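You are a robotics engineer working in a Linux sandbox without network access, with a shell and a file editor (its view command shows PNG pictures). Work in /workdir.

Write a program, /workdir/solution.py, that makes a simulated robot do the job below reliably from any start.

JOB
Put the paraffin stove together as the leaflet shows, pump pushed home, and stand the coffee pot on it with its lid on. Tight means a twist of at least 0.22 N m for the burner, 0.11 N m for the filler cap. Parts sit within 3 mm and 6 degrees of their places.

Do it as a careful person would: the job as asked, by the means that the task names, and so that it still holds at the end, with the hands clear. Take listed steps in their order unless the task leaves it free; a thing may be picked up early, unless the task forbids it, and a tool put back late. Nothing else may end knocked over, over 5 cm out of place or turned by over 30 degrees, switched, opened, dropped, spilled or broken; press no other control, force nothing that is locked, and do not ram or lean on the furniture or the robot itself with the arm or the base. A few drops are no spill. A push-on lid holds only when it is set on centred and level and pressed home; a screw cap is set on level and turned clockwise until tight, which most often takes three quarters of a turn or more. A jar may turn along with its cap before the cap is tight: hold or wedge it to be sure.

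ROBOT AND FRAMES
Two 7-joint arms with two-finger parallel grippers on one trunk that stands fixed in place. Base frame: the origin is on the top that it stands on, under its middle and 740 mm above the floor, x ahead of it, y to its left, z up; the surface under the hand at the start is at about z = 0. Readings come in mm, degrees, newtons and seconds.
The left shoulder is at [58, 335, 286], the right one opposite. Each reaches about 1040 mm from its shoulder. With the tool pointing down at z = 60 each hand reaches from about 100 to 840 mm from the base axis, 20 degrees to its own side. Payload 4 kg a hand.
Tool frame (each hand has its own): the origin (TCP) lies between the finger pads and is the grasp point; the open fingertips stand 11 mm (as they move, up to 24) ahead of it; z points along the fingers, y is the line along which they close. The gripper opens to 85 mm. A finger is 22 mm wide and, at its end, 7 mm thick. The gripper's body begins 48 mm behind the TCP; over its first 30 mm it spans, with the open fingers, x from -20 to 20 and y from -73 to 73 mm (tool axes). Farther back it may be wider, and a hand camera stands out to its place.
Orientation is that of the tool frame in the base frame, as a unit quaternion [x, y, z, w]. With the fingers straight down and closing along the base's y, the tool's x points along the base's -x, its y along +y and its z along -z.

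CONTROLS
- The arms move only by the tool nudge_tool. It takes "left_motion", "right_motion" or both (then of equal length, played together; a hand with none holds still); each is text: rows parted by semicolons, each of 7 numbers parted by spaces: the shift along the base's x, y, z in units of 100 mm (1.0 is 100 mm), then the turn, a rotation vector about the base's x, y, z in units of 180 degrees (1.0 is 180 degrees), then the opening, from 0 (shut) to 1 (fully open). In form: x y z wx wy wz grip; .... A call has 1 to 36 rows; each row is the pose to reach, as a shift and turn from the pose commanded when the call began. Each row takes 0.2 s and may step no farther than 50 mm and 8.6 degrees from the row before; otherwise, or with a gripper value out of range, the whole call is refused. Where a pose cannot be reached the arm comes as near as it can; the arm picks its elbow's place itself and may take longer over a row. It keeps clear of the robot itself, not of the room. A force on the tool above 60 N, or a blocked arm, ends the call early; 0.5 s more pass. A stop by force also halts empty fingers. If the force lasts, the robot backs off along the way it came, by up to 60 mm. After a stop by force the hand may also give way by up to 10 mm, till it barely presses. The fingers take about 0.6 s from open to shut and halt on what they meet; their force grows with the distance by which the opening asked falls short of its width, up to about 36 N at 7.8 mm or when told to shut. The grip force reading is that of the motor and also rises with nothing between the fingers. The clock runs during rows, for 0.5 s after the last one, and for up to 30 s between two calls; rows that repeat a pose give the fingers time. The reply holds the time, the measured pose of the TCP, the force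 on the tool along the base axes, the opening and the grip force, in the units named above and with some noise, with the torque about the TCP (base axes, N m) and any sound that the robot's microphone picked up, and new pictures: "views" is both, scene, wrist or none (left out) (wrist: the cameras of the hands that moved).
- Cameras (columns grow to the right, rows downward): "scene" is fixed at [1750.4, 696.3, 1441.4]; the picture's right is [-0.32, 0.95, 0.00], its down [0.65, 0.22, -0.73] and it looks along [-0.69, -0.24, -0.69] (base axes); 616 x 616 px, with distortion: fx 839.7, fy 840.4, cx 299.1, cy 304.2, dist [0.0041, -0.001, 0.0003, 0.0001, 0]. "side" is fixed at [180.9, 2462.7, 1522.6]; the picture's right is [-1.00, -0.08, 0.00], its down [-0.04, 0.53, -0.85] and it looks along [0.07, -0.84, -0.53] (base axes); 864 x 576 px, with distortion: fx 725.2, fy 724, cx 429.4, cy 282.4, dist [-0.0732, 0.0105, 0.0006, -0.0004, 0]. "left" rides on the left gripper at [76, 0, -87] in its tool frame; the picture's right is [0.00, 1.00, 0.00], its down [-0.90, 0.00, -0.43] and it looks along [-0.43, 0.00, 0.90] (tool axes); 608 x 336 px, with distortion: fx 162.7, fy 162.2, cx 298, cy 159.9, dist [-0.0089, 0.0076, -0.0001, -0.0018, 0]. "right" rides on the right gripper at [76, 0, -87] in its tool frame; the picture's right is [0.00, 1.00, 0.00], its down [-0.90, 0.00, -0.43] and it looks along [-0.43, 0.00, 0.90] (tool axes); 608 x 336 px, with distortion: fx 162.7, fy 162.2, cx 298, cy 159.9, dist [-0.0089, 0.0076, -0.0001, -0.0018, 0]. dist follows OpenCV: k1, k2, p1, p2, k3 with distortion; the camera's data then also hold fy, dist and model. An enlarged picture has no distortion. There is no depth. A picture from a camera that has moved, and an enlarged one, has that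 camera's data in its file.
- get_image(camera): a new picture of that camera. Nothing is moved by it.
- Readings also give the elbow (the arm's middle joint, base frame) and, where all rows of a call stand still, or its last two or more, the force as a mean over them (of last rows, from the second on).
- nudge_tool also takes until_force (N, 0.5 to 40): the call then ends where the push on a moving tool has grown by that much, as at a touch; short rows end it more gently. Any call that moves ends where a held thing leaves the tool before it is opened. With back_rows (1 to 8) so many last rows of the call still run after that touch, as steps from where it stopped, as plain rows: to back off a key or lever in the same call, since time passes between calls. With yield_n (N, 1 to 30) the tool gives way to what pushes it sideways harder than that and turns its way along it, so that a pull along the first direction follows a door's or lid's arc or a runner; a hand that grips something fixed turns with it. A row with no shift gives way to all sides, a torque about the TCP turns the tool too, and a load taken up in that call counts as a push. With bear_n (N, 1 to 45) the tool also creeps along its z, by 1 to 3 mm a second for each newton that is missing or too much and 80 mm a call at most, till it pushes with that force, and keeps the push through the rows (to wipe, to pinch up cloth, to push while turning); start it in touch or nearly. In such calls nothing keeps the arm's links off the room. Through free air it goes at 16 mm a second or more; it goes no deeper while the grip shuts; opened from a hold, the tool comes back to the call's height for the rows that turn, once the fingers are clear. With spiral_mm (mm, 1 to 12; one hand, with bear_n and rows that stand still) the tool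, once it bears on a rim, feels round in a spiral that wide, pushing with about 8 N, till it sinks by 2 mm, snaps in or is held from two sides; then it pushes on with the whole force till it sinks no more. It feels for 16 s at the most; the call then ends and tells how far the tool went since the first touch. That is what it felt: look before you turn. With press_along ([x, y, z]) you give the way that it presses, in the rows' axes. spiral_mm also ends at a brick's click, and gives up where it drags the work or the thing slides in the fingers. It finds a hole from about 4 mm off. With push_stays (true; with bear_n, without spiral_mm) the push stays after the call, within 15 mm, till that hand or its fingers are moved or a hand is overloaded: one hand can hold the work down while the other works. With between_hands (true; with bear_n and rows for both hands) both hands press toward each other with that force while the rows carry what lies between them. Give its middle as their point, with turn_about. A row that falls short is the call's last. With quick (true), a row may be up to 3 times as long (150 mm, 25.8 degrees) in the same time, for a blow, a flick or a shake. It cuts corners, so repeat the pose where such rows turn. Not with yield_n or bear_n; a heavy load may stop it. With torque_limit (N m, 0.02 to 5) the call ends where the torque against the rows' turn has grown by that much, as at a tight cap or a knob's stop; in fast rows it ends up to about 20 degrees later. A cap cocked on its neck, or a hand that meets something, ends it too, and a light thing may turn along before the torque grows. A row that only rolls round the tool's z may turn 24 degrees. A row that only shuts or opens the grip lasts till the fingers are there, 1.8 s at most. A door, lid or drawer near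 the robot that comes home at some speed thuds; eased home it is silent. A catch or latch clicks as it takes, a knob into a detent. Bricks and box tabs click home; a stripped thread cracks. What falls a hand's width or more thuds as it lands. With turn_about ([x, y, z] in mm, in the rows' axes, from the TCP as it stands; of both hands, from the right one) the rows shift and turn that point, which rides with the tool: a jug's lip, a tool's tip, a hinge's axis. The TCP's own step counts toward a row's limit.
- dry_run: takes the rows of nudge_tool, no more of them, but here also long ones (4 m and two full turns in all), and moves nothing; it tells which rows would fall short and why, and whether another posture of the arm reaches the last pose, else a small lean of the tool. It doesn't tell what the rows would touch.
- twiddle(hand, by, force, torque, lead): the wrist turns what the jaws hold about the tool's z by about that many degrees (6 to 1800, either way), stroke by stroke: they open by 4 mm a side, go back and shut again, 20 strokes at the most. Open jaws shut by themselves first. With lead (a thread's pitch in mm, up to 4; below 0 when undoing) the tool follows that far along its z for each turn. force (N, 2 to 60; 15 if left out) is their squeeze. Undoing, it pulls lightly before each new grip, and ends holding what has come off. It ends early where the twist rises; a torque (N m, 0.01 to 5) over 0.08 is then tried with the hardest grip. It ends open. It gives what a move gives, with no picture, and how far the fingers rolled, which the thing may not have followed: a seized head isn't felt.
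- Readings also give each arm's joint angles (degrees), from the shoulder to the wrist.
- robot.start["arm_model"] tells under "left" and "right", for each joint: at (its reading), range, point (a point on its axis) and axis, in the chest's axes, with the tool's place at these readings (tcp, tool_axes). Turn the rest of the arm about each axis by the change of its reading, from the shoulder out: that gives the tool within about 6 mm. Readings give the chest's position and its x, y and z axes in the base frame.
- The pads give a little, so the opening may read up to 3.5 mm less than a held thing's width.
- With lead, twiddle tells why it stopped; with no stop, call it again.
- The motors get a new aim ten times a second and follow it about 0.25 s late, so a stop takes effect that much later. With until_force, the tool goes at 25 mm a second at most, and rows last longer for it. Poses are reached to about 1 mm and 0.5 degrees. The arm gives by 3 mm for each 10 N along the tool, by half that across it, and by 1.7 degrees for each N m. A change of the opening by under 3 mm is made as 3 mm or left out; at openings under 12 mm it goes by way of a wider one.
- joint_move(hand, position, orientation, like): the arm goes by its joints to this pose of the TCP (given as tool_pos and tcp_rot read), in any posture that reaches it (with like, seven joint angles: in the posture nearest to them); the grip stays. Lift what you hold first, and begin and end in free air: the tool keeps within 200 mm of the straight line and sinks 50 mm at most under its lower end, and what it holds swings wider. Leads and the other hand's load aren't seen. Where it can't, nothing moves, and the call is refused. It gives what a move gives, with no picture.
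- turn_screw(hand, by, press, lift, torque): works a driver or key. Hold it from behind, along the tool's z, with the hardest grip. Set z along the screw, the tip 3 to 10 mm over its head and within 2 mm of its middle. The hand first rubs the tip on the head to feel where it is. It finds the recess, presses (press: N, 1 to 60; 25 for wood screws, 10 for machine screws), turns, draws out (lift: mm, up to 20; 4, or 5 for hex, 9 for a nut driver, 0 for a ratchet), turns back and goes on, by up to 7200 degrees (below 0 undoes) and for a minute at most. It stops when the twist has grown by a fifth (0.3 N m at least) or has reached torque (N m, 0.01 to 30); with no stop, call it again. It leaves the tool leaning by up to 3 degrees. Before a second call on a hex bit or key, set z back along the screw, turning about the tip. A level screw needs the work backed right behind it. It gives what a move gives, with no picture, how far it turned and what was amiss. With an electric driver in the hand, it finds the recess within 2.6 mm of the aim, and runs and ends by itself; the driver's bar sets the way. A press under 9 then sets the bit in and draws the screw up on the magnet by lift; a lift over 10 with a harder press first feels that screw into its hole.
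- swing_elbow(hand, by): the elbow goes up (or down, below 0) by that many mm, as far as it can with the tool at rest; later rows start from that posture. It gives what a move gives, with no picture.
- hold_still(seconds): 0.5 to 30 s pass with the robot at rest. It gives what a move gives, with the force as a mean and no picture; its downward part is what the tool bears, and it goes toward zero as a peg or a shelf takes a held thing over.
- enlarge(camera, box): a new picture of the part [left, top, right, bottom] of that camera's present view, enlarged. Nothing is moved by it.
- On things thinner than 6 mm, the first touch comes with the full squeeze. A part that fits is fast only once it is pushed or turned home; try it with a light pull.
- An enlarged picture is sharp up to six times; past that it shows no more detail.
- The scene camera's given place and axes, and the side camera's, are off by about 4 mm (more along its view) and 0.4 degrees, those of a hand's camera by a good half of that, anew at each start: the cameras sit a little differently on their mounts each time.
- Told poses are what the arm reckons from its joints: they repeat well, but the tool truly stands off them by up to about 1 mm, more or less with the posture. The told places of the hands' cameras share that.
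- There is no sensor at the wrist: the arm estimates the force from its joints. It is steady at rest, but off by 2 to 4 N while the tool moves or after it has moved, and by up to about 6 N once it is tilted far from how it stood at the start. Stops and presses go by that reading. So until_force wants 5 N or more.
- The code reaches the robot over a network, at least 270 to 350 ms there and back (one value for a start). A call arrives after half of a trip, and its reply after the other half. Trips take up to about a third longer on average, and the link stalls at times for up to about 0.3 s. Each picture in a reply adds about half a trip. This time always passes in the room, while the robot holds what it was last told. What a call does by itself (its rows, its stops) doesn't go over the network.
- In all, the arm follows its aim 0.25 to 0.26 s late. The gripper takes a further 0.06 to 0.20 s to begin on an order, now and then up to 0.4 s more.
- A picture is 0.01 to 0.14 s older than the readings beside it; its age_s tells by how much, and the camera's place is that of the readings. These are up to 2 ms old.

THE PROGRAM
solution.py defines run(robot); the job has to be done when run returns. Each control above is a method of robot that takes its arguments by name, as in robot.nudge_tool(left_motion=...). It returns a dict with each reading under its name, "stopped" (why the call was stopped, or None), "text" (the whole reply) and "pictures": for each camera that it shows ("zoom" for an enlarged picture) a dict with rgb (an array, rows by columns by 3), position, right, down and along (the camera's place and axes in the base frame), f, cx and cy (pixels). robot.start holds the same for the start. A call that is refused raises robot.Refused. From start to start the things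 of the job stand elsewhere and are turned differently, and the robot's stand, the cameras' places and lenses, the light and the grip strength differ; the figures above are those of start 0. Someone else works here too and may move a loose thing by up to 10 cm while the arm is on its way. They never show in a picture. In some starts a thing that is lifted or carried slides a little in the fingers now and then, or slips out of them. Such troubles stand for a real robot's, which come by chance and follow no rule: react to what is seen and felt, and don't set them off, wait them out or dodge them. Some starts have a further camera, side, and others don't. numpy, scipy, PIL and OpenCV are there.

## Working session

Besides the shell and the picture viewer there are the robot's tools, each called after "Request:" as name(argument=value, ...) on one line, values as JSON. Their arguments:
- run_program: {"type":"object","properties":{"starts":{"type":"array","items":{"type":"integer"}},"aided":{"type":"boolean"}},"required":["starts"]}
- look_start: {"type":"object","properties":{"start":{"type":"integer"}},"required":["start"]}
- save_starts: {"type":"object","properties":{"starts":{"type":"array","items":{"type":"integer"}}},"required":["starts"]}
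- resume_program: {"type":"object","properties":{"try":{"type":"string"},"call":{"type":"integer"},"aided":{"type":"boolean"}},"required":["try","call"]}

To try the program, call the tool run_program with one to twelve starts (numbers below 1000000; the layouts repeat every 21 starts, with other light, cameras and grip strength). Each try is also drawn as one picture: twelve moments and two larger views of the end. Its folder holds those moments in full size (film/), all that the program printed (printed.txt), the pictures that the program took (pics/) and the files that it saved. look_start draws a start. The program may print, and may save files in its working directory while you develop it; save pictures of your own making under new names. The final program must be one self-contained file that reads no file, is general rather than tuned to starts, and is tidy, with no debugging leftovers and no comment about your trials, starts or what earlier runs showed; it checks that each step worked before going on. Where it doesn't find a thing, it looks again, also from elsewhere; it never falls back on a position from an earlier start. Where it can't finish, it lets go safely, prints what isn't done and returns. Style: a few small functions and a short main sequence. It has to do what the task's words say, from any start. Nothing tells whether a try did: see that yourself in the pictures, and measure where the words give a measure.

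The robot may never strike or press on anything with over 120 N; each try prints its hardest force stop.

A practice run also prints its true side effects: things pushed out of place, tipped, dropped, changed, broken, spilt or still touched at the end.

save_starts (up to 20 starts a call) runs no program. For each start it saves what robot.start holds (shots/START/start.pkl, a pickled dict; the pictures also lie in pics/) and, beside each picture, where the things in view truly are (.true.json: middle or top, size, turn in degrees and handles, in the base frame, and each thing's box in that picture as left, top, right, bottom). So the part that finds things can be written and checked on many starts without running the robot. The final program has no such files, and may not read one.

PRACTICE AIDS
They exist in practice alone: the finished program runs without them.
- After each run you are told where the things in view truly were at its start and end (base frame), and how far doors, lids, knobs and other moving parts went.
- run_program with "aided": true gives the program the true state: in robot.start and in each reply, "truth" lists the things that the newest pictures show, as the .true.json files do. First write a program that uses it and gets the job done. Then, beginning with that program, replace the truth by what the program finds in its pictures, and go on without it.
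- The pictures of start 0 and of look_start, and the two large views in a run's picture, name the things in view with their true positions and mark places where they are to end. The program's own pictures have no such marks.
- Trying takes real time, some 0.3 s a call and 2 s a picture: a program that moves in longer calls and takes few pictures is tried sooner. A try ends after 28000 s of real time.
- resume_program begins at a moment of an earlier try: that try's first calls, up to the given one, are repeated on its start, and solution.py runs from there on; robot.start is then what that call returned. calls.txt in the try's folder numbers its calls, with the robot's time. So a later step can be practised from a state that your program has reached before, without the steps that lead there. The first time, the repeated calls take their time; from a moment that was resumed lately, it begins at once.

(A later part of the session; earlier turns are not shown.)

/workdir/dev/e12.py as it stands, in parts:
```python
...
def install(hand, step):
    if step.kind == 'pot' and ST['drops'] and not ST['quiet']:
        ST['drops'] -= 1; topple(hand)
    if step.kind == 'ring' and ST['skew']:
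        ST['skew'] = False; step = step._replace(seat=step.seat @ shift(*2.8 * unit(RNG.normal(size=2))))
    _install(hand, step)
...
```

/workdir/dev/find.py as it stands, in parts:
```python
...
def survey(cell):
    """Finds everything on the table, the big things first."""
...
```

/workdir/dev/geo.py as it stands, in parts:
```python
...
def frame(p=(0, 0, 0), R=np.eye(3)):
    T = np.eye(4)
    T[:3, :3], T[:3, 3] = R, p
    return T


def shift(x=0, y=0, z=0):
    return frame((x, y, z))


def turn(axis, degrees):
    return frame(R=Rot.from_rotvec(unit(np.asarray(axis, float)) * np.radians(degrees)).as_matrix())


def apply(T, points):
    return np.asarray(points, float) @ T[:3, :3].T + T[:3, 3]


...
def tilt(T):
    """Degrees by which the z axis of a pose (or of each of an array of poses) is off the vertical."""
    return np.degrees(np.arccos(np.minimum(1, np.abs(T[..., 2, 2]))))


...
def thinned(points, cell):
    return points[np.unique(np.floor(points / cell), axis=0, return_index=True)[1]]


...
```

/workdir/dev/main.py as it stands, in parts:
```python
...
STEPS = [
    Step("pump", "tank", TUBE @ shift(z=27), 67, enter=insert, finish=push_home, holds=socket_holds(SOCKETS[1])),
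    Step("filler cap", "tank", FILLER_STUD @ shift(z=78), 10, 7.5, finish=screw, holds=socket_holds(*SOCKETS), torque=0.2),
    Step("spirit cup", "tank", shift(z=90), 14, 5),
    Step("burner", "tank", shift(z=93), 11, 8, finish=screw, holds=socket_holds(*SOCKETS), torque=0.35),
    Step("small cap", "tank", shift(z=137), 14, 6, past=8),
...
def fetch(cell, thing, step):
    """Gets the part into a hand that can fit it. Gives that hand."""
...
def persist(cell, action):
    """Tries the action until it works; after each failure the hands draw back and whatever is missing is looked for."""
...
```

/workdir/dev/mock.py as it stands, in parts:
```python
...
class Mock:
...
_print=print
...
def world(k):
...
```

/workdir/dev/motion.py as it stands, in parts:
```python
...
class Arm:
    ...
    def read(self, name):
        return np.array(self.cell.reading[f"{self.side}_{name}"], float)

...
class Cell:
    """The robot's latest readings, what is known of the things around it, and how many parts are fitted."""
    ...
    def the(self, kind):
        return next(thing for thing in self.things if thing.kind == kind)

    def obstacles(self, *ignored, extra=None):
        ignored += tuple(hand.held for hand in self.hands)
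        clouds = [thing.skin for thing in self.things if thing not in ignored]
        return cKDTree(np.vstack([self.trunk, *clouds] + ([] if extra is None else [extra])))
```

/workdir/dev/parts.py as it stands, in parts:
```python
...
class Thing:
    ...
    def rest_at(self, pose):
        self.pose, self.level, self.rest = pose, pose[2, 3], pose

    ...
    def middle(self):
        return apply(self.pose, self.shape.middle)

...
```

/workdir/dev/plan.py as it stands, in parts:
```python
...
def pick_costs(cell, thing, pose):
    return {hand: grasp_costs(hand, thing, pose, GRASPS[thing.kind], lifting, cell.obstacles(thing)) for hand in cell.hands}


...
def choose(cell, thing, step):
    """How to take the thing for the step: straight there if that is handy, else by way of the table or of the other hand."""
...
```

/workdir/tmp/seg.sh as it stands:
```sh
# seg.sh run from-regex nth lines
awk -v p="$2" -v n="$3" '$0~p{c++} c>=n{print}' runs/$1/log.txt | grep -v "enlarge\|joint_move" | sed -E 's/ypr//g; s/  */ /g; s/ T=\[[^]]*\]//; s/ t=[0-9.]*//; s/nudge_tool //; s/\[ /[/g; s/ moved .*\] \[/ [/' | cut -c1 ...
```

View /workdir/tmp/m.png

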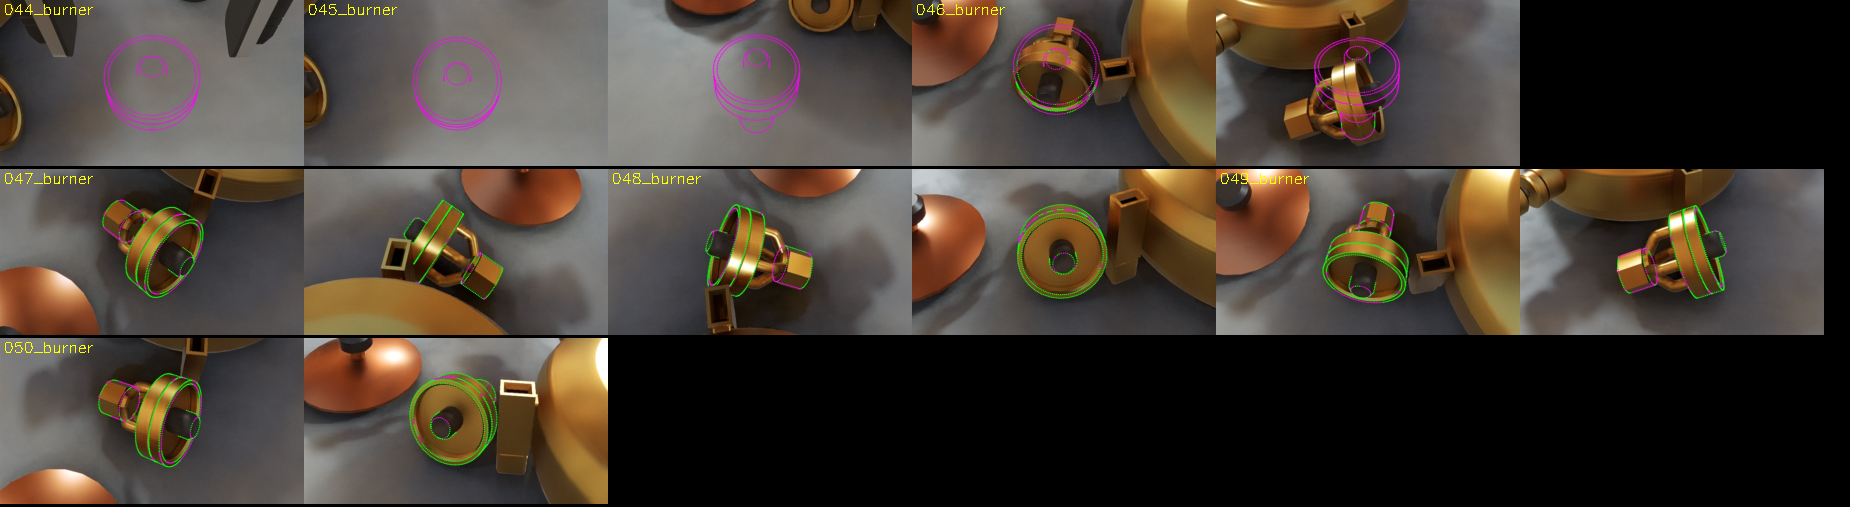

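View /workdir/runs/033_start208/film.png

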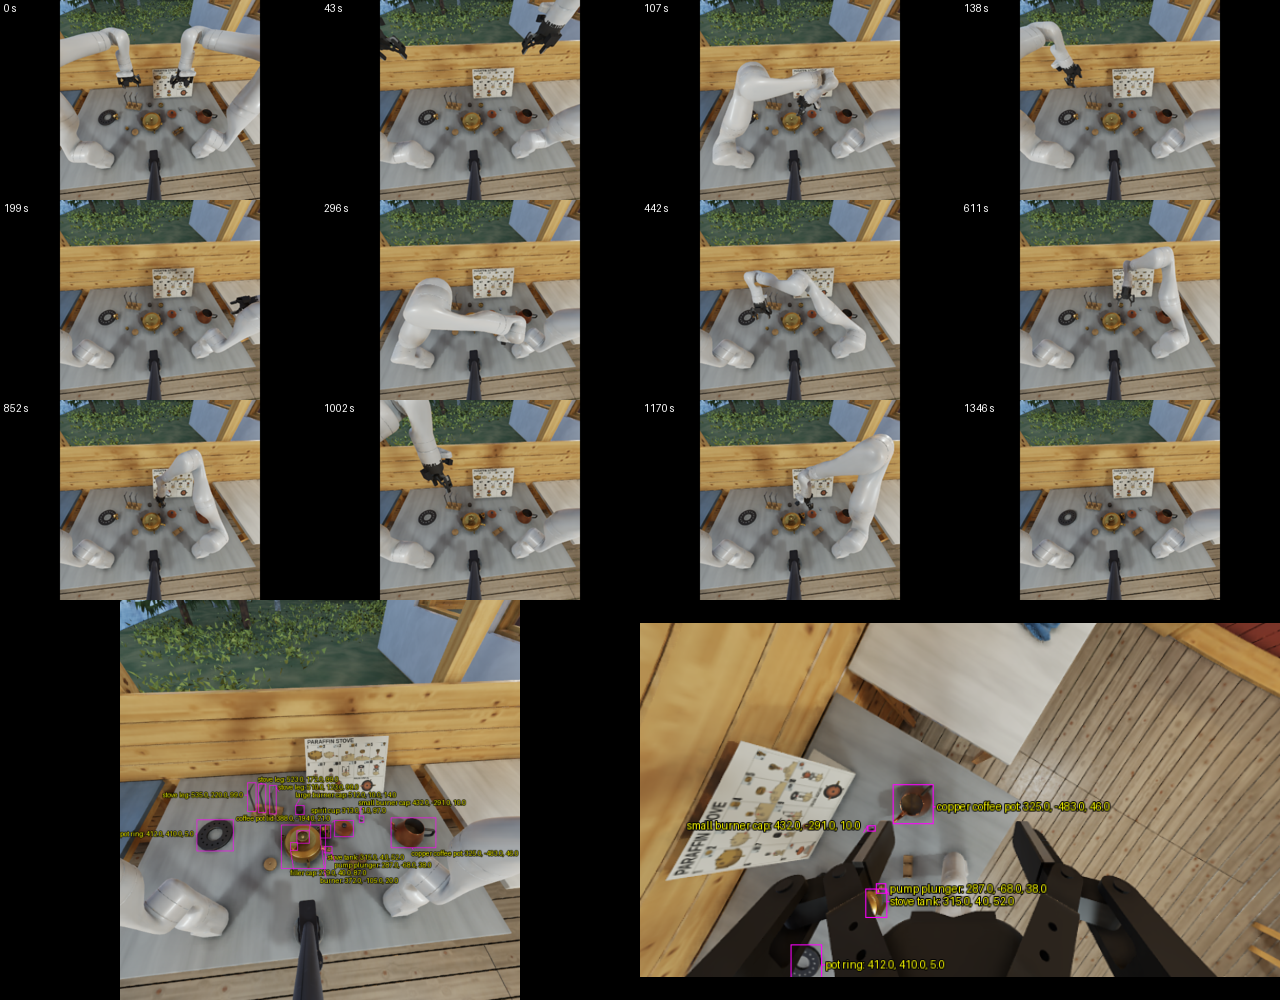

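```bash
cd /workdir; sh tmp/seg.sh 033_start189 "###### ring" 1 400 | grep -v "located tank" | cut -c1-170 | head -130
```

```text
###### ring
plan ring left 0.6 grasp 0 first 0.2 None
#640 L p=[321.5, 181.8, 254.3] F=[0.7, -3.9, -0.5] w=85.3 g=0.1 
 located ring 0.68 [644.52 501.66 0.37] [150.2 -0. 0. ] [0.68 0.68 0.27 0.48]
#644 L p=[594.5, 530.2, 93.2] F=[1.0, -3.7, 0.7] w=60.3 g=0.0 
#645 L p=[595.2, 530.5, 65.9] F=[-0.7, -2.8, -0.7] w=60.3 g=0.1 
 located ring 0.72 [644.37 501.7 0.29] [150.2 -0. 0. ] [0.72 0.72 0.7 0.43]
#647 L p=[594.9, 530.4, 65.7] F=[-0.6, -2.2, -0.9] w=60.3 g=0.0 
#648 {'until_force': 12} L p=[594.4, 530.3, 23.2] F=[-0.3, -2.6, 1.2] w=60.3 g=0.1 
#649 L p=[594.8, 530.3, 23.8] F=[0.5, -2.4, -0.5] w=47.6 g=31.6 
#650 L p=[595.0, 530.2, 83.9] F=[0.5, -1.8, -2.3] w=47.6 g=31.5 
!!!! FAILED the ring slipped out of the fingers
#653 L p=[393.7, 222.1, 248.8] F=[0.8, -2.9, -1.3] w=60.1 g=0.1 
#654 L p=[393.6, 223.2, 319.4] F=[0.5, -2.7, -0.7] w=60.1 g=0.0 
 evidence 1.0 -67 -138
 located ring 0.21 [406.78 159.42 183.73] [108.77 0.24 -0.46] [0.18 0.21 0.21 0.21]
 evidence 1.0 970 319
 located ring 0.78 [409.06 160.77 175.79] [108.06 0.09 -0.08] [0.78 0.78 0.77 0.77]
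###### ring
plan ring left 0.6 grasp 0 first 0.3 None
#662 L p=[376.4, 109.6, 390.6] F=[1.0, -0.2, -2.1] w=85.3 g=0.1 
 evidence 1.0 293 269
 located ring 0.74 [408.43 160.87 175.76] [-11.94 -0.11 -0.04] [0.74 0.74 0.74 0.73]
#665 L p=[464.8, 149.5, 269.4] F=[0.9, -1.6, 0.3] w=60.1 g=0.1 
#666 L p=[463.9, 149.4, 241.4] F=[1.3, -1.5, 1.9] w=60.1 g=0.1 
 evidence 1.0 271 256
 located ring 0.73 [408.11 160.89 175.99] [-11.94 -0.11 -0.04] [0.73 0.73 0.58 0.73]
#668 L p=[463.9, 149.5, 241.3] F=[1.2, -1.5, 1.9] w=60.1 g=0.0 
#669 {'until_force': 12} L p=[464.0, 149.5, 199.1] F=[0.6, -2.6, 0.9] w=60.1 g=0.1 
#670 L p=[463.7, 149.8, 199.6] F=[0.6, -2.0, 1.7] w=46.8 g=32.0 
#671 L p=[463.8, 149.7, 260.2] F=[-0.1, -2.3, -2.6] w=46.8 g=31.9 
 located ring 0.51 [402.63 165.11 224.86] [106.74 0.31 0.15] [0.49 0.51 0.45 0.44]
#678 L p=[385.6, 217.8, 214.2] F=[1.3, -2.9, -2.2] w=46.8 g=31.8 
#679 L p=[387.3, 216.6, 215.5] F=[-0.2, -1.7, -4.1] w=46.8 g=31.9 
 located ring 0.58 [403.77 162.96 192.56] [106.77 -0.11 -0.06] [0.54 0.54 0.58 0.54]
#684 L p=[387.1, 216.6, 212.1] F=[0.0, -1.5, -5.0] w=46.8 g=31.3 
#685 L p=[386.1, 216.6, 211.3] F=[-0.1, -1.9, -3.8] w=46.8 g=31.6 
#686 {'until_force': 9} L p=[386.4, 217.1, 199.5] F=[0.2, -1.9, 0.1] w=46.8 g=31.8 
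 lowered 0.32
#687 L p=[386.5, 216.9, 198.4] F=[0.2, -2.6, -0.1] w=60.1 g=0.1 
#688 L p=[385.8, 216.5, 268.9] F=[-0.2, -1.3, -0.7] w=60.1 g=0.1 
 evidence 1.0 152 45
 located ring 0.58 [403.02 163.15 176.55] [-133.2 0.51 0.08] [0.58 0.58 0.54 0.58]
== ring off 0.6 (limit 3.0) z 0.3 mm 0.5 deg [0.51 0.18 0.28] [-0.36 0.51 0.09] world [-0.3 -0.5 0.3] base [403.23 163.66 0.28] [-132.84 -0. -0. ]
###### review
 evidence 1.0 378 390
 located ring 0.55 [402.42 163.8 185.64] [-132.89 0.49 -179.95] [0.64 0.64 0.63 0.65]
== ring off 0.6 (limit 1.4) z -1.4 mm 179.5 deg [0.31 0.53 8.59] [0.18 0.49 -179.95] world [0.2 -0.6 -1.4] base [402.22 164.4 1.04] [-133.07 -0. -0. ]
!!!! FAILED the ring is not seen in the middle of its place
###### ring
plan ring right 0.7 grasp 0 first 0.3 None
#702 R p=[306.2, 164.3, 326.6] F=[0.7, 0.2, -1.2] w=85.3 g=0.0 
 evidence 1.0 287 251
 located ring 0.73 [403.45 164.15 175.65] [-132.89 -0. -0. ] [0.73 0.73 0.51 0.21]
#705 R p=[363.7, 122.1, 268.3] F=[0.0, -0.3, 0.2] w=60.3 g=0.1 
#706 R p=[365.0, 123.0, 241.3] F=[0.1, -0.5, -0.1] w=60.3 g=0.1 
 evidence 1.0 283 247
 located ring 0.74 [403.35 164. 175.98] [-132.89 -0. -0. ] [0.74 0.74 0.47 0.74]
#708 R p=[364.6, 122.8, 240.7] F=[1.1, -0.7, -0.8] w=60.1 g=0.1 
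#709 {'until_force': 12} R p=[364.5, 122.3, 198.6] F=[0.2, -1.6, 1.2] w=60.1 g=0.0 
#710 R p=[364.5, 122.4, 198.8] F=[0.2, 0.1, 1.0] w=47.6 g=31.6 
#711 R p=[364.6, 121.8, 259.7] F=[-0.4, -0.7, -2.2] w=47.6 g=31.3 
 located ring 0.61 [401.2 164.34 225.52] [-132.76 -0.38 -0.15] [0.61 0.61 0.61 0.32]
#718 R p=[364.0, 122.6, 212.9] F=[-0.4, -0.6, -2.0] w=47.6 g=31.8 
 located ring 0.64 [402.38 164.13 191.54] [-132.69 0.07 -0.13] [0.64 0.64 0.64 0.52]
#723 R p=[364.1, 122.4, 209.3] F=[0.7, -1.1, -2.0] w=47.6 g=31.0 
#724 {'until_force': 9} R p=[364.3, 123.0, 198.6] F=[-0.3, -0.5, 1.5] w=47.6 g=31.8 
 lowered 1.12
#725 R p=[364.1, 122.7, 198.7] F=[-0.3, 0.6, -1.4] w=60.1 g=0.0 
#726 R p=[363.8, 122.6, 267.7] F=[-0.6, -0.5, 0.2] w=60.1 g=0.1 
 evidence 1.0 348 312
 located ring 0.61 [402.94 164.35 176.41] [-133.46 -0.27 -0.31] [0.61 0.61 0.61 0.58]
== ring off 0.5 (limit 3.0) z -0.0 mm 0.4 deg [-0.37 0.26 -0. ] [-0.42 -0.27 -0.3 ] world [0.5 0.1 -0. ] base [402.48 164.26 0.41] [-133.04 -0. -0.01]
###### review
 evidence 1.0 483 489
 located ring 0.62 [402.71 164.61 184.65] [-134.09 0.1 179.92] [0.7 0.7 0.69 0.69]
== ring off 0.4 (limit 1.7) z -1.4 mm 179.9 deg [-0.37 -0.01 8.65] [-0.97 0.1 179.92] world [0.2 0.3 -1.4] base [402.46 164.34 0.01] [-133.12 -0. -0.0
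!!!! FAILED the ring is not seen in the middle of its place
###### ring
plan ring left 0.7 grasp 0 first 0.3 None
#741 L p=[446.0, 238.3, 351.8] F=[0.6, -1.9, -0.5] w=85.3 g=0.1 
 evidence 1.0 293 269
 located ring 0.74 [402.37 163.55 175.67] [105.91 -0. -0. ] [0.74 0.74 0.75 0.47]
#744 L p=[387.2, 219.8, 267.7] F=[-0.4, -2.2, -1.4] w=60.1 g=0.1 
#745 L p=[386.4, 218.4, 241.1] F=[0.0, -4.0, 0.4] w=60.1 g=0.1 
 evidence 1.0 280 261
 located ring 0.75 [402.69 163.46 175.74] [105.91 -0. 0. ] [0.75 0.75 0.46 0.75]
#747 L p=[386.4, 218.5, 240.8] F=[0.2, -3.8, -0.9] w=60.1 g=0.0 
#748 {'until_force': 12} L p=[387.3, 218.5, 199.0] F=[0.9, -3.6, -0.7] w=60.1 g=0.1 
#749 L p=[387.4, 218.4, 199.4] F=[1.5, -3.7, -0.8] w=46.3 g=31.5 
#750 L p=[387.0, 218.7, 259.2] F=[-0.7, -2.9, -0.8] w=46.3 g=31.7 
 located ring 0.58 [403.14 165.06 222.2 ] [106.9 -0.34 0.04] [0.51 0.51 0.58 0.37]
#758 L p=[384.7, 218.9, 217.0] F=[1.4, -2.0, -2.4] w=46.3 g=31.6 
 located ring 0.52 [401.51 165.38 195.32] [107.36 0.27 0. ] [0.49 0.52 0.49 0.4 ]
#763 L p=[385.3, 217.7, 213.9] F=[0.9, -2.6, -1.2] w=46.3 g=31.6 
 located ring 0.50 [402.04 165.06 191.24] [107.32 -0.03 0.02] [0.5 0.5 0.34 0.42]
#768 L p=[384.9, 216.2, 210.2] F=[-0.6, -2.3, -1.3] w=46.3 g=31.3 
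#769 {'until_force': 9} L p=[385.5, 216.5, 199.1] F=[-0.7, -2.2, -1.3] w=46.3 g=31.9 
 lowered 0.63
#770 L p=[385.4, 216.8, 198.0] F=[0.4, -2.8, -0.3] w=59.6 g=0.1 
#771 L p=[385.3, 216.9, 268.1] F=[-0.6, -2.6, 0.6] w=59.6 g=0.1 
 evidence 1.0 385 206
 located ring 0.66 [402.57 162.91 176.49] [-135.35 0.27 -0.24] [0.66 0.66 0.66 0.39]
== ring off 1.1 (limit 3.0) z 0.3 mm 0.4 deg [0.53 0.88 0.28] [-2.43 0.27 -0.24] world [0.3 -1. 0.3] base [402.27 163.91 0.21] [-132.92 -0. -0. ]
###### review
 evidence 1.0 446 407
 located ring 0.64 [402.12 163.49 176.63] [-133.27 0.18 0.09] [0.64 0.64 0.64 0.64]
== ring off 1.0 (limit 2.0) z -0.1 mm 0.2 deg [0.58 0.8 -0.13] [-0.34 0.18 0.1 ] world [0.2 -1. -0.1] base [401.92 164.47 0.76] [-132.92 -0. -0. ]
###### pot
plan pot left 0.7 grasp 5 first 0.4 None
#787 L p=[425.2, 245.4, 352.5] F=[1.2, -2.5, -0.7] w=85.3 g=0.0 
 located pot 0.63 [78.66 -124.17 1.03] [42.59 0. 0. ] [0.63 0.63 0.62 0.62]
#791 L p=[60.3, -117.4, 147.2] F=[1.2, -3.5, -0.5] w=30.4 g=0.1 
#792 L p=[50.9, -114.8, 121.3] F=[0.5, -3.6, -0.2] w=30.4 g=0.1 
 located pot 0.63 [78.62 -124.27 0.66] [42.49 0. 0. ] [0.63 0.63 0.63 0.48]
#794 L p=[51.0, -114.8, 121.9] F=[1.6, -2.5, 0.2] w=30.4 g=0.1 
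#795 {'until_force': 12} L p=[37.2, -110.6, 81.9] F=[-0.2, -0.9, -2.3] w=30.4 g=0.1 
#796 L p=[37.5, -110.7, 82.0] F=[-0.3, 0.2, -2.6] w=4.3 g=29.6 
#797 L p=[37.5, -110.8, 142.2] F=[0.7, -2.0, -3.0] w=4.3 g=29.3 
 located pot 0.39 [405.03 163.67 228.08] [-131.86 0.02 1.42] [0.39 0.32 0.38 0.35]
#809 L p=[443.4, 154.5, 278.6] F=[0.1, 0.1, -4.4] w=3.6 g=28.3 
 located pot 0.53 [401.65 164.59 198.19] [-131.88 -1.22 -0.51] [0.53 0.53 0.47 0.46]
#814 L p=[442.9, 152.8, 278.7] F=[-0.1, -1.3, -3.9] w=3.6 g=28.3 
 located pot 0.51 [403.31 164.93 197.29] [-133.4 0.24 -0.42] [0.51 0.51 0.51 0.44]
#819 L p=[442.4, 153.5, 275.4] F=[0.2, -0.4, -3.3] w=3.6 g=28.3 
#820 {'until_force': 9} L p=[442.8, 153.3, 268.8] F=[-0.2, -0.2, -2.0] w=3.6 g=28.4 
 lowered -0.07
#821 L p=[442.8, 153.4, 268.8] F=[0.5, -0.9, 0.1] w=30.0 g=0.0 
#822 L p=[418.5, 158.7, 334.7] F=[-0.5, -1.2, 0.1] w=30.0 g=0.0 
 located pot 0.48 [403.33 165.13 186.46] [-132.86 0.26 -0.42] [0.48 0.48 0.48 0.48]
```

```bash
cd /workdir; sh tmp/seg.sh 033_start189 "###### ring" 1 500 | grep -v "located tank\|evidence" | cut -c1-150 | tail -n +118 | grep -v "located ring" | awk '/plan pot/{p=1} /plan ring/{p=0; print} p||/FAILED|==/' | head -90
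```

```text
== ring off 0.9 (limit 2.9) z -1.6 mm 179.6 deg [0.86 0.21 8.39] [-0.27 0.4 179.86] world [-0.4 -0.7 -1.6] base [402.36 164.02 -0.04] [-133.06 -0. -0.
!!!! FAILED the ring is not seen in the middle of its place
plan pot left 0.3 grasp 2 first 0.3 None
#842 L p=[342.0, 224.1, 352.1] F=[2.3, -2.5, 0.7] w=85.3 g=0.1 
 located pot 0.62 [401.91 164.33 186.97] [-132.94 -0. 0. ] [0.62 0.62 0.62 0.42]
#846 L p=[418.1, 152.0, 333.8] F=[-1.1, -1.1, -0.5] w=30.0 g=0.0 
#847 L p=[422.9, 144.3, 308.1] F=[-0.6, -0.5, -0.7] w=30.0 g=0.1 
 located pot 0.67 [401.86 164.33 186.67] [-132.95 -0. 0. ] [0.67 0.67 0.66 0.65]
#849 L p=[422.9, 145.5, 307.7] F=[-0.6, 0.8, 0.4] w=30.0 g=0.0 
#850 {'until_force': 12} L p=[433.2, 135.1, 268.0] F=[-1.2, -0.7, -0.4] w=29.5 g=0.1 
#851 L p=[433.3, 135.2, 268.0] F=[-1.1, -0.5, 0.3] w=3.6 g=28.6 
#852 L p=[433.2, 135.5, 328.0] F=[0.9, -0.6, -4.7] w=3.6 g=28.5 
#856 L p=[119.7, -182.7, 116.4] F=[-0.1, -2.5, -3.5] w=3.2 g=27.7 
 located pot 0.58 [118.35 -142.26 32.01] [179.97 -0.36 0.46] [0.33 0.42 0.58 0.42]
#858 L p=[120.7, -180.3, 114.1] F=[-1.5, -2.8, -4.2] w=3.2 g=28.3 
#859 {'until_force': 6} L p=[120.5, -180.9, 85.1] F=[0.0, -2.0, -2.4] w=3.2 g=27.9 stopped in row 17 (left hand): the force on the tool changed by as 
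#860 L p=[120.5, -181.2, 85.2] F=[-0.7, -2.1, 0.0] w=30.0 g=0.2 
#861 L p=[120.6, -157.0, 150.9] F=[0.2, -0.8, -2.1] w=30.0 g=0.1 
###### ring
plan ring right 0.7 grasp 0 first 0.3 None
== ring off 0.2 (limit 3.0) z 0.1 mm 0.3 deg [-0.17 0.11 0.12] [0.11 -0.23 -0.17] world [0.2 0.1 0.1] base [402.64 165.1 0.25] [-132.37 -0. -0. ]
== ring off 1.2 (limit 2.3) z -0.7 mm 179.6 deg [-1.12 0.59 9.26] [-0.77 -0.17 179.66] world [1.2 0.4 -0.7] base [402.05 164.05 -0.13] [-132.97 -0. -0
!!!! FAILED the ring is not seen in the middle of its place
plan ring left 0.7 grasp 0 first 0.3 None
== ring off 2.1 (limit 3.0) z -0.0 mm 0.4 deg [-1.41 -1.6 -0.03] [-0.12 0.1 -0.39] world [-0.2 2.1 -0. ] base [402.6 162.9 0.65] [-133.73 -0. -0. ]
== ring off 0.7 (limit 2.6) z 0.3 mm 0.2 deg [-0.58 -0.46 0.3 ] [-0.03 -0.18 -0.09] world [0.1 0.7 0.3] base [401.91 164.18 0.51] [-132.86 -0. -0. ]
plan pot left 0.7 grasp 14 first 0.3 None
#945 L p=[425.7, 247.4, 352.2] F=[-0.7, -2.7, -1.5] w=84.8 g=0.1 
 located pot 0.60 [121.3 -141.48 0.54] [-179.82 -0. 0. ] [0.6 0.6 0.45 0.28]
#949 L p=[110.5, -123.1, 147.0] F=[1.5, -1.9, -1.7] w=30.4 g=0.1 
#950 L p=[106.6, -116.0, 121.1] F=[1.4, -1.1, -3.1] w=30.4 g=0.0 
 located pot 0.60 [121.38 -141.53 0.37] [-179.92 -0. 0. ] [0.6 0.6 0.43 0.36]
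#952 L p=[106.9, -116.0, 121.2] F=[1.5, -1.0, -3.1] w=30.4 g=0.1 
#953 {'until_force': 12} L p=[99.4, -103.6, 81.3] F=[0.7, -2.3, -2.5] w=30.4 g=0.2 
#954 L p=[99.4, -103.7, 81.4] F=[-0.1, -2.6, -1.5] w=4.3 g=28.9 
#955 L p=[100.3, -103.6, 141.5] F=[-0.6, -1.7, -5.0] w=4.3 g=29.2 
 located pot 0.30 [398.14 165.35 224.1 ] [-133.99 -0.7 -0.43] [0.19 0.25 0.3 0.26]
 located pot 0.32 [397.6 165.37 221.99] [-131.23 -4.33 -1.48] [0.3 0.3 0.31 0.32]
#967 L p=[358.7, 170.5, 280.3] F=[0.7, -3.0, -4.8] w=3.2 g=27.9 
 located pot 0.33 [403.22 163.48 196.2 ] [-132.2 0.66 0.24] [0.33 0.33 0.26 0.29]
 located pot 0.40 [403.9 163.44 198.84] [-131.08 2.9 1.49] [0.38 0.4 0.4 0.36]
#972 L p=[363.1, 173.8, 279.5] F=[-2.0, -1.5, -5.3] w=3.2 g=27.7 
 located pot 0.50 [402.69 163.81 195.37] [-132.98 0.63 -0.14] [0.5 0.5 0.47 0.37]
#977 L p=[363.7, 175.0, 275.9] F=[0.1, -3.5, -6.1] w=3.2 g=27.8 
#978 {'until_force': 9} L p=[364.6, 174.9, 272.1] F=[-0.9, -2.4, 0.6] w=3.2 g=27.7 
 lowered 1.62
#979 L p=[364.2, 174.6, 272.1] F=[0.1, -0.7, 0.0] w=30.0 g=0.1 
#980 L p=[387.0, 167.5, 335.8] F=[1.1, -2.4, -1.1] w=30.0 g=0.1 
 located pot 0.56 [403.68 163.73 186.35] [-133.32 -0.45 -0.06] [0.56 0.56 0.56 0.35]
== pot off 0.6 (limit 3.0) z 1.3 mm 0.5 deg [0.17 0.54 1.3 ] [-0.03 -0.45 -0.06] world [0.6 -0.3 1.3] base [403.39 164.23 -0.94] [-133.29 -0. -0. ]
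###### review
== ring off 1.4 (limit 2.9) z -1.0 mm 178.9 deg [-0.75 -1.26 9.04] [0.46 0.34 -178.94] world [-0.3 1.4 -1. ] base [401.84 163.9 0.49] [-132.72 -0. -0.
!!!! FAILED the ring is not seen in the middle of its place
plan pot left 0.3 grasp 2 first 0.3 None
#999 L p=[424.6, 246.4, 352.5] F=[-0.5, -2.8, -2.2] w=85.3 g=0.1 
 located pot 0.63 [402.09 162.56 187.09] [-133.16 -0. 0. ] [0.63 0.62 0.62 0.43]
#1005 L p=[417.9, 150.4, 333.0] F=[-2.1, -1.0, -1.1] w=30.0 g=0.1 
#1006 L p=[423.6, 143.3, 308.5] F=[-0.3, -2.4, -0.9] w=30.0 g=0.0 
 located pot 0.67 [402.08 162.63 186.54] [-133.24 -0. 0. ] [0.67 0.67 0.65 0.51]
#1008 L p=[423.4, 143.6, 307.5] F=[0.1, -2.6, -0.1] w=29.5 g=0.2 
#1009 {'until_force': 12} L p=[433.1, 132.9, 267.3] F=[-0.1, -3.1, -0.9] w=30.0 g=0.0 
#1010 L p=[433.8, 132.9, 267.7] F=[-0.6, -3.0, 0.4] w=3.6 g=28.5 
#1011 L p=[433.6, 133.2, 328.8] F=[-1.4, -0.6, -5.1] w=4.1 g=28.9 
#1016 L p=[120.1, -95.5, 116.8] F=[-0.3, -1.0, -1.5] w=4.1 g=29.3 
#1017 L p=[120.1, -97.5, 115.6] F=[0.0, -3.2, -0.9] w=4.1 g=28.6 
 located pot 0.25 [103.19 -141.8 30.31] [7.13 18.51 0.25] [0.14 0.24 0.25 0.22]
 located pot 0.65 [119.87 -124.93 4.78] [-0.61 0.51 2.89] [0.14 0.51 0.65 0.55]
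!!!! FAILED the pot has slid in the fingers
#1019 L p=[119.8, -97.7, 145.9] F=[-0.1, -1.5, -1.6] w=0.0 g=25.6 stopped in row 7 (left hand): the held thing left the tool; the commanded pose is no
 located pot 0.14 [119.85 -116.63 -1.46] [14.15 0.38 -2.66] [0.07 0.14 0.13 0.14]
 located pot 0.61 [117.07 -91.18 -0. ] [-0.96 0. 0. ] [0.61 0.61 0.61 0.43]
###### ring
plan ring left 0.6 grasp 0 first 0.3 None
== ring off 1.6 (limit 3.0) z -0.2 mm 0.2 deg [0.42 1.54 -0.24] [0.61 0.11 -0.13] world [0.8 -1.4 -0.2] base [402.89 163.1 0.67] [-132.98 -0. -0. ]
== ring off 1.6 (limit 2.9) z 0.2 mm 0.0 deg [0.37 1.6 0.16] [-1.3 0.01 0.01] world [0.9 -1.4 0.2] base [402.39 164.03 0.51] [-132.82 -0. -0. ]
plan pot left 0.8 grasp 2 first 0.4 None
#1067 L p=[426.8, 243.8, 352.1] F=[0.3, -2.7, -1.4] w=84.8 g=0.0 
 located pot 0.66 [117.44 -91.84 0.75] [-0.95 0. 0. ] [0.66 0.66 0.66 0.66]
#1071 L p=[117.8, -71.8, 147.2] F=[1.1, -3.1, -1.4] w=30.4 g=0.0 
#1072 L p=[117.9, -62.9, 121.8] F=[0.4, -2.9, -2.6] w=30.4 g=0.0 
 located pot 0.66 [117.37 -91.91 0.22] [-0.92 0. -0. ] [0.66 0.66 0.66 0.66]
#1074 L p=[117.9, -62.9, 120.9] F=[1.2, -2.6, -3.0] w=30.4 g=0.0 
#1075 {'until_force': 12} L p=[118.0, -48.7, 81.4] F=[-1.4, -1.7, -0.1] w=30.4 g=0.1 
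#1076 L p=[117.9, -48.9, 81.8] F=[-1.3, -1.6, 0.5] w=3.2 g=28.2 
#1077 L p=[118.4, -48.4, 142.0] F=[0.5, -2.0, -3.9] w=3.2 g=27.2 
 located pot 0.52 [403.76 162.33 223.94] [-132.49 0.14 0.53] [0.23 0.52 0.37 0.32]
#1087 L p=[432.9, 136.6, 281.3] F=[-1.8, -2.4, -5.8] w=3.2 g=27.8 
 located pot 0.51 [401.91 163.86 195.05] [-132.33 -0.2 0.21] [0.51 0.51 0.37 0.32]
#1092 L p=[432.1, 135.7, 277.2] F=[-0.9, -1.1, -2.4] w=3.2 g=27.9 
#1093 {'until_force': 9} L p=[432.7, 136.3, 272.4] F=[-0.3, -0.1, -3.5] w=3.2 g=27.6 
```

```bash
cd /workdir; cat dev/mock.py | head -97; cat tmp/mockdrop.py
```

```text
# kinematic mock of the whole program: python3 dev/mock.py [layouts]; layouts >= 21 are shuffled variants
import sys
exec(open('/workdir/dev/lib.py').read())
A=pickle.load(open('/workdir/tmp/allth.pkl','rb'))
V=os.environ.get('V')
class Mock:
    class Refused(Exception): pass
    def __init__(s,k):
        s.start=pickle.load(open(f'/workdir/shots/{k%21}/start.pkl','rb')); s.n=0; s.width={}; s.t0=0
    def put(s,h,q,w=None):
        T=h.forward(q[None])[2][0]
        r={f'{h.side}_tool_pos':T[:3,3],f'{h.side}_tcp_rot':Rot.from_matrix(T[:3,:3]).as_quat(),f'{h.side}_joint angles':q*h.signs,'stopped':None,f'{h.side}_contact_force':np.zeros(3)}
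        if w is not None: r[f'{h.side}_opening']=w
        return r
    def hand(s,side): return [h for h in CELL[0].hands if h.side==side][0]
    def joint_move(s,hand,position,like,orientation):
        h=s.hand(hand); s.n+=1; return s.put(h,np.array(like)*h.signs)
    def nudge_tool(s,**a):
        side='left' if 'left_motion' in a else 'right'; h=s.hand(side); v=np.array(a[side+'_motion'].split(';')[-1].split(),float)
        T=frame(h.aim[:3,3]+100*v[:3],Rot.from_rotvec(v[3:6]*np.pi).as_matrix()@h.aim[:3,:3]); q=h.inverse(T[None])[0]
        if apart(T,h.pose)[0]<.01 and apart(T,h.pose)[1]<.01: q=h.posture
        if not np.isfinite(h.strain(q[None])[0]): NOTE.append(f'ROW-OUT({side},{q.round().astype(int).tolist()})')
        return s.put(h,q,v[6]*85 if v[6]>0 else s.width.get(side,0))
    def twiddle(s,hand,**a): return dict(stopped='tight')
CELL=[None]; NOTE=[]; W={}
_init=Cell.__init__
def init(c,robot): _init(c,robot); CELL[0]=c
Cell.__init__=init
def begin(r): return r
def _close(hand,thing,tool,grasp,_c=close_on):
    hand.cell.robot.width[hand.side]=grasp.width; _c(hand,thing,tool,grasp)
close_on=_close
def locate(cell,thing,views,guess,*a,**k):
    thing.pose=guess@shift(*RNG.normal(0,.3,2)) if tilt(guess)<1 and not any(h.held is thing for h in cell.hands) else guess; return .6
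def refine(shape,pose,*a,**k): return pose,1
def among_things(c,t,v): return v
def keep(*a): pass
def evidence(*a): return 1
def search(shape,poses,*a): return [poses[len(poses)//2]]
class FV:
    def __init__(s,h): s.told=h.pose@h.camera; s.mount=h.mount
    pose=property(lambda s:s.told@s.mount)
    def clear(s,p): return np.ones(1,bool)
Hand.zoom=Hand.picture=lambda h,*a: FV(h)
Hand.mosaic=lambda h,p: [FV(h)]
def detect(cell,shape,rests,lookouts,*a):
    for k in ('table','leaflet'):
        if shape is SHAPES[k]: return [W[k]]
    t=[t for t in cell.things if t.shape is shape and t.lost][0]
    return [W[t.kind] if not getattr(t,'seen',0) and not setattr(t,'seen',1) and t.kind in ON_THE_TABLE else t.pose]
_gs=Hand.go_see
def gs(h,point,distance,slant,seen=(),ignored=(),across=0*X,busy=None):
    ok=_gs(h,point,distance,slant,seen,ignored,across,busy); r=unit((h.pose@h.camera)[:3,3]-point)
    if across.any() and (not ok or abs(r@across)>.6 or r[2]>.85): NOTE.append(f'[{np.degrees(np.arccos(r[2])):.0f},{abs(r@across):.1f}]' if ok else '[NO VIEW]')
    return ok
Hand.go_see=gs
_rt=Arm.route
def rt(h,goal):
    t=time.time(); w=_rt(h,goal)
    if w is None:
        NOTE.append('~')
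        if V:
            ob=h.cell.obstacles(extra=h.other.body_points()); ends=np.array([h.posture,goal])
            print('   no route',NOTE[-3:],h.side,ends.round().astype(int).tolist(),'gaps',h.clearance(ends,ob,load=True).round(),'other',h.other.posture.round().astype(int),f'{time.time()-t:.0f}s')
    return w
Arm.route=rt
def log(*a):
    if a[0]=='trouble': NOTE.append(f'T{a[1]}')
    if a[0]=='plan': NOTE.append(f'{a[2][0].upper()}{a[3]}'+('' if a[-1] is None else '=' if a[-1]=='over' else '>')+('i' if a[1]=='leg' and a[5]<9 else ''))
    if a[0]=='slide': NOTE.append(f'SLIDE{a[1:]}')
    if a[0]=='meeting': NOTE.append(f'M{a[1]}/{a[2]}')
    if a[0].startswith("######") and len(a)>1: NOTE.append('|'+a[1][:3])
    if a[0]=='!!!! FAILED': NOTE.append(f'FAILED({a[1]})')
_print=print
def print(*a,**k):
    if str(a[0]).startswith('Stopped'): NOTE.append(a[0][:70].upper())
    elif not str(a[0]).startswith(('Trying','The stove')): _print(*a,**k)
def world(k):
    W.clear(); W.update(truth_poses(list(A[k%21].values())))
    if 'leaflet' not in W: W['leaflet']=W['peg']@shift(400,420)
    W['table']=W['peg']@shift(145,125)
    W['burner']=shift(*apply(W['burner'],29*Z)[:2])@turn(Z,RNG.uniform(0,360))@frame(apply(SHAPES['burner'].lying(68*X),29*Z)*[-1,-1,0])@SHAPES['burner'].lying(68*X) if k>=21 else BURNER.get(k,W['burner'])
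    if k>=21:
        shapes={n:SHAPES[n].joined(SHAPES[HOLDERS[n][0]],*HOLDERS[n][1]) if n in HOLDERS else SHAPES[n] for n in ON_THE_TABLE+['leaflet']}
        trunk=Cell(Mock(k)).trunk
        for n in ON_THE_TABLE:
            if n=='peg': continue
            tree=cKDTree(np.vstack([trunk]+[apply(W[m],shapes[m].skin) for m in shapes if m!=n])[:,:2])
            for _ in range(30):
                c=frame(apply(W[n],shapes[n].middle)*[1,1,0]); T=shift(*RNG.normal(0,18,2))@c@turn(Z,RNG.uniform(-1,1)*{'tank':35,'leg stand':12,'pump rest':15}.get(n,180))@inv(c)@W[n]
                if tree.query(apply(T,shapes[n].skin)[:,:2])[0].min()>15: W[n]=T; break
BURNER=pickle.load(open('/workdir/tmp/burners.pkl','rb')) if os.path.exists('/workdir/tmp/burners.pkl') else {}
if __name__=='__main__':
  for k in ([int(a) for a in sys.argv[1:]] or range(21)):
    t0=time.time(); RNG=np.random.default_rng(k); world(k); robot=Mock(k); NOTE.clear()
    run(robot)
    print(k,f'{time.time()-t0:.0f}s',robot.n,' '.join(NOTE),flush=True)
# planning check for fallen parts: python3 tmp/mockdrop.py layouts
import sys
exec(open('/workdir/dev/mock.py').read().split("if __name__=='__main__'")[0])
for k in map(int,sys.argv[1:]):
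    t0=time.time(); RNG=np.random.default_rng(k); world(k); cell=Cell(Mock(k)); survey(cell); persist(cell,make_room,STEPS[0]); NOTE.clear()
    legs=0
    for step in STEPS:
        t=cell.the(step.kind); tum=t.tumbles; i=(k+legs)%4 if t.kind=='leg' else RNG.integers(len(tum)>1 and t.kind!="burner",len(tum)); legs+=t.kind=='leg'
        while True:
            c=t.middle[:2]+RNG.uniform(0,1)*(cell.the('tank').middle[:2]-t.middle[:2])+RNG.normal(0,50,2)
            P=shift(*c)@turn(Z,RNG.uniform(0,360))@frame(apply(tum[i],t.shape.middle)*[-1,-1,0])@tum[i]
            if cell.obstacles(t).query(apply(P,t.shape.skin))[0].min()>3 and norm(c-cell.the('tank').middle[:2])>100: break
        t.rest_at(P); t.dropped=True; NOTE.append(f'\n   <{t.kind} {i} room {cell.obstacles(t).query(apply(P,t.shape.skin))[0].min():.0f}>')
        try:
            TRIES=1; persist(cell,assemble,step)
        except Failed as e:
            NOTE.append('GIVE UP'); 
            for h in cell.hands: h.held=None
            cell.things.remove(t); cell.the('tank').shape=cell.the('tank').shape.joined(t.shape,step.seat)
    print(k,f'{time.time()-t0:.0f}s',' '.join(NOTE).replace('neither hand can take the','no hand').replace('\n   ',''),flush=True)
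```

```bash
cd /workdir; cat > tmp/crowd.py <<'E'
# planning check for parts that lie right against other things: python3 tmp/crowd.py layouts
import sys
exec(open('/workdir/dev/mock.py').read().split("if __name__=='__main__'")[0])
N=int(os.environ.get('N',4))
def place(cell,t):
    tum=[r for r in t.tumbles if t.kind!='ring' or tilt(r)<1]
    ob=cell.obstacles(t); skin=thinned(t.shape.skin,5)
    while True:
        i=RNG.integers(t.kind=='burner' and 0, len(tum)); 
        if t.kind=='burner': i=RNG.choice([0,0,0,2])
        o=cell.the('tank') if RNG.random()<.7 else cell.things[RNG.integers(1,len(cell.things))]
        if o is t: continue
        a=RNG.uniform(0,2*np.pi); d=np.array([np.cos(a),np.sin(a),0]); P=shift(*o.middle[:2])@turn(Z,RNG.uniform(0,360))@frame(apply(tum[i],t.shape.middle)*[-1,-1,0])@tum[i]
        last=None
        for r in range(260,30,-1):
            Q=frame(r*d)@P
            if ob.query(apply(Q,skin))[0].min()<2.5: break
            last=Q
        if last is not None and r<255 and abs(apply(inv(cell.table),apply(last,t.shape.middle))[1])<400: return last,i,o.kind
for k in map(int,sys.argv[1:]):
    t0=time.time(); RNG=np.random.default_rng(k); world(k); cell=Cell(Mock(k)); survey(cell); persist(cell,make_room); out=[]
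    for step in STEPS:
        t=cell.the(step.kind); home=t.pose; res=[]
        for n in range(N if step.kind not in ('pot',) else 1):
            P,i,o=place(cell,t); t.rest_at(P); t.lost=False
            pk=min(c.min() for c,_ in pick_costs(cell,t,t.pose).values())
            try: choose(cell,t,step); r='ok'
            except Failed: r='NOPICK' if not np.isfinite(pk) else 'NOPLAN'
            if r!='ok' and 'choose_push' in globals(): r+='+push' if choose_push(cell,t) else '-STUCK'
            res.append(r if r=='ok' else f'{r}({i},{o})')
            if r!='ok': pickle.dump((step.kind,P,[(x.kind,x.pose,x.shape.pieces) for x in cell.things if x is not t],cell.wall),open(f'/workdir/tmp/crowd/{k}_{cell.fitted}_{n}.pkl','wb'))
        t.rest_at(home); t.lost=False
        install(fetch(cell,t,step),step); cell.fitted+=1
        out.append(step.kind+': '+' '.join(res))
    _print(k,f'{time.time()-t0:.0f}s',' | '.join(out),flush=True)
E
mkdir -p tmp/crowd; (OMP_NUM_THREADS=1 timeout 570 python3 tmp/crowd.py 0 2 4 6 > tmp/cr1.txt 2>&1 & OMP_NUM_THREADS=1 timeout 570 python3 tmp/crowd.py 19 1 3 5 > tmp/cr2.txt 2>&1; wait); cat tmp/cr1.txt tmp/cr2.txt
```

```text
0 451s pump: NOPICK(0,tank) ok ok ok | filler cap: NOPICK(2,lid) ok ok ok | spirit cup: ok ok ok ok | burner: ok NOPICK(0,tank) NOPICK(0,tank) ok | small cap: ok ok NOPICK(0,tank) ok | large cap: ok NOPICK(2,tank) ok ok | leg: ok ok ok ok | leg: ok ok ok ok | leg: ok ok ok ok | ring: ok ok ok ok | pot: ok | lid: ok ok ok ok
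19 369s pump: ok ok NOPICK(0,tank) ok | filler cap: ok ok NOPICK(0,tank) NOPICK(1,tank) | spirit cup: ok ok ok ok | burner: ok ok ok ok | small cap: ok ok ok ok | large cap: ok ok ok ok | leg: ok ok ok ok | leg: ok ok ok ok | leg: ok ok ok ok | ring: ok ok ok ok | pot: ok | lid: ok ok ok ok
```

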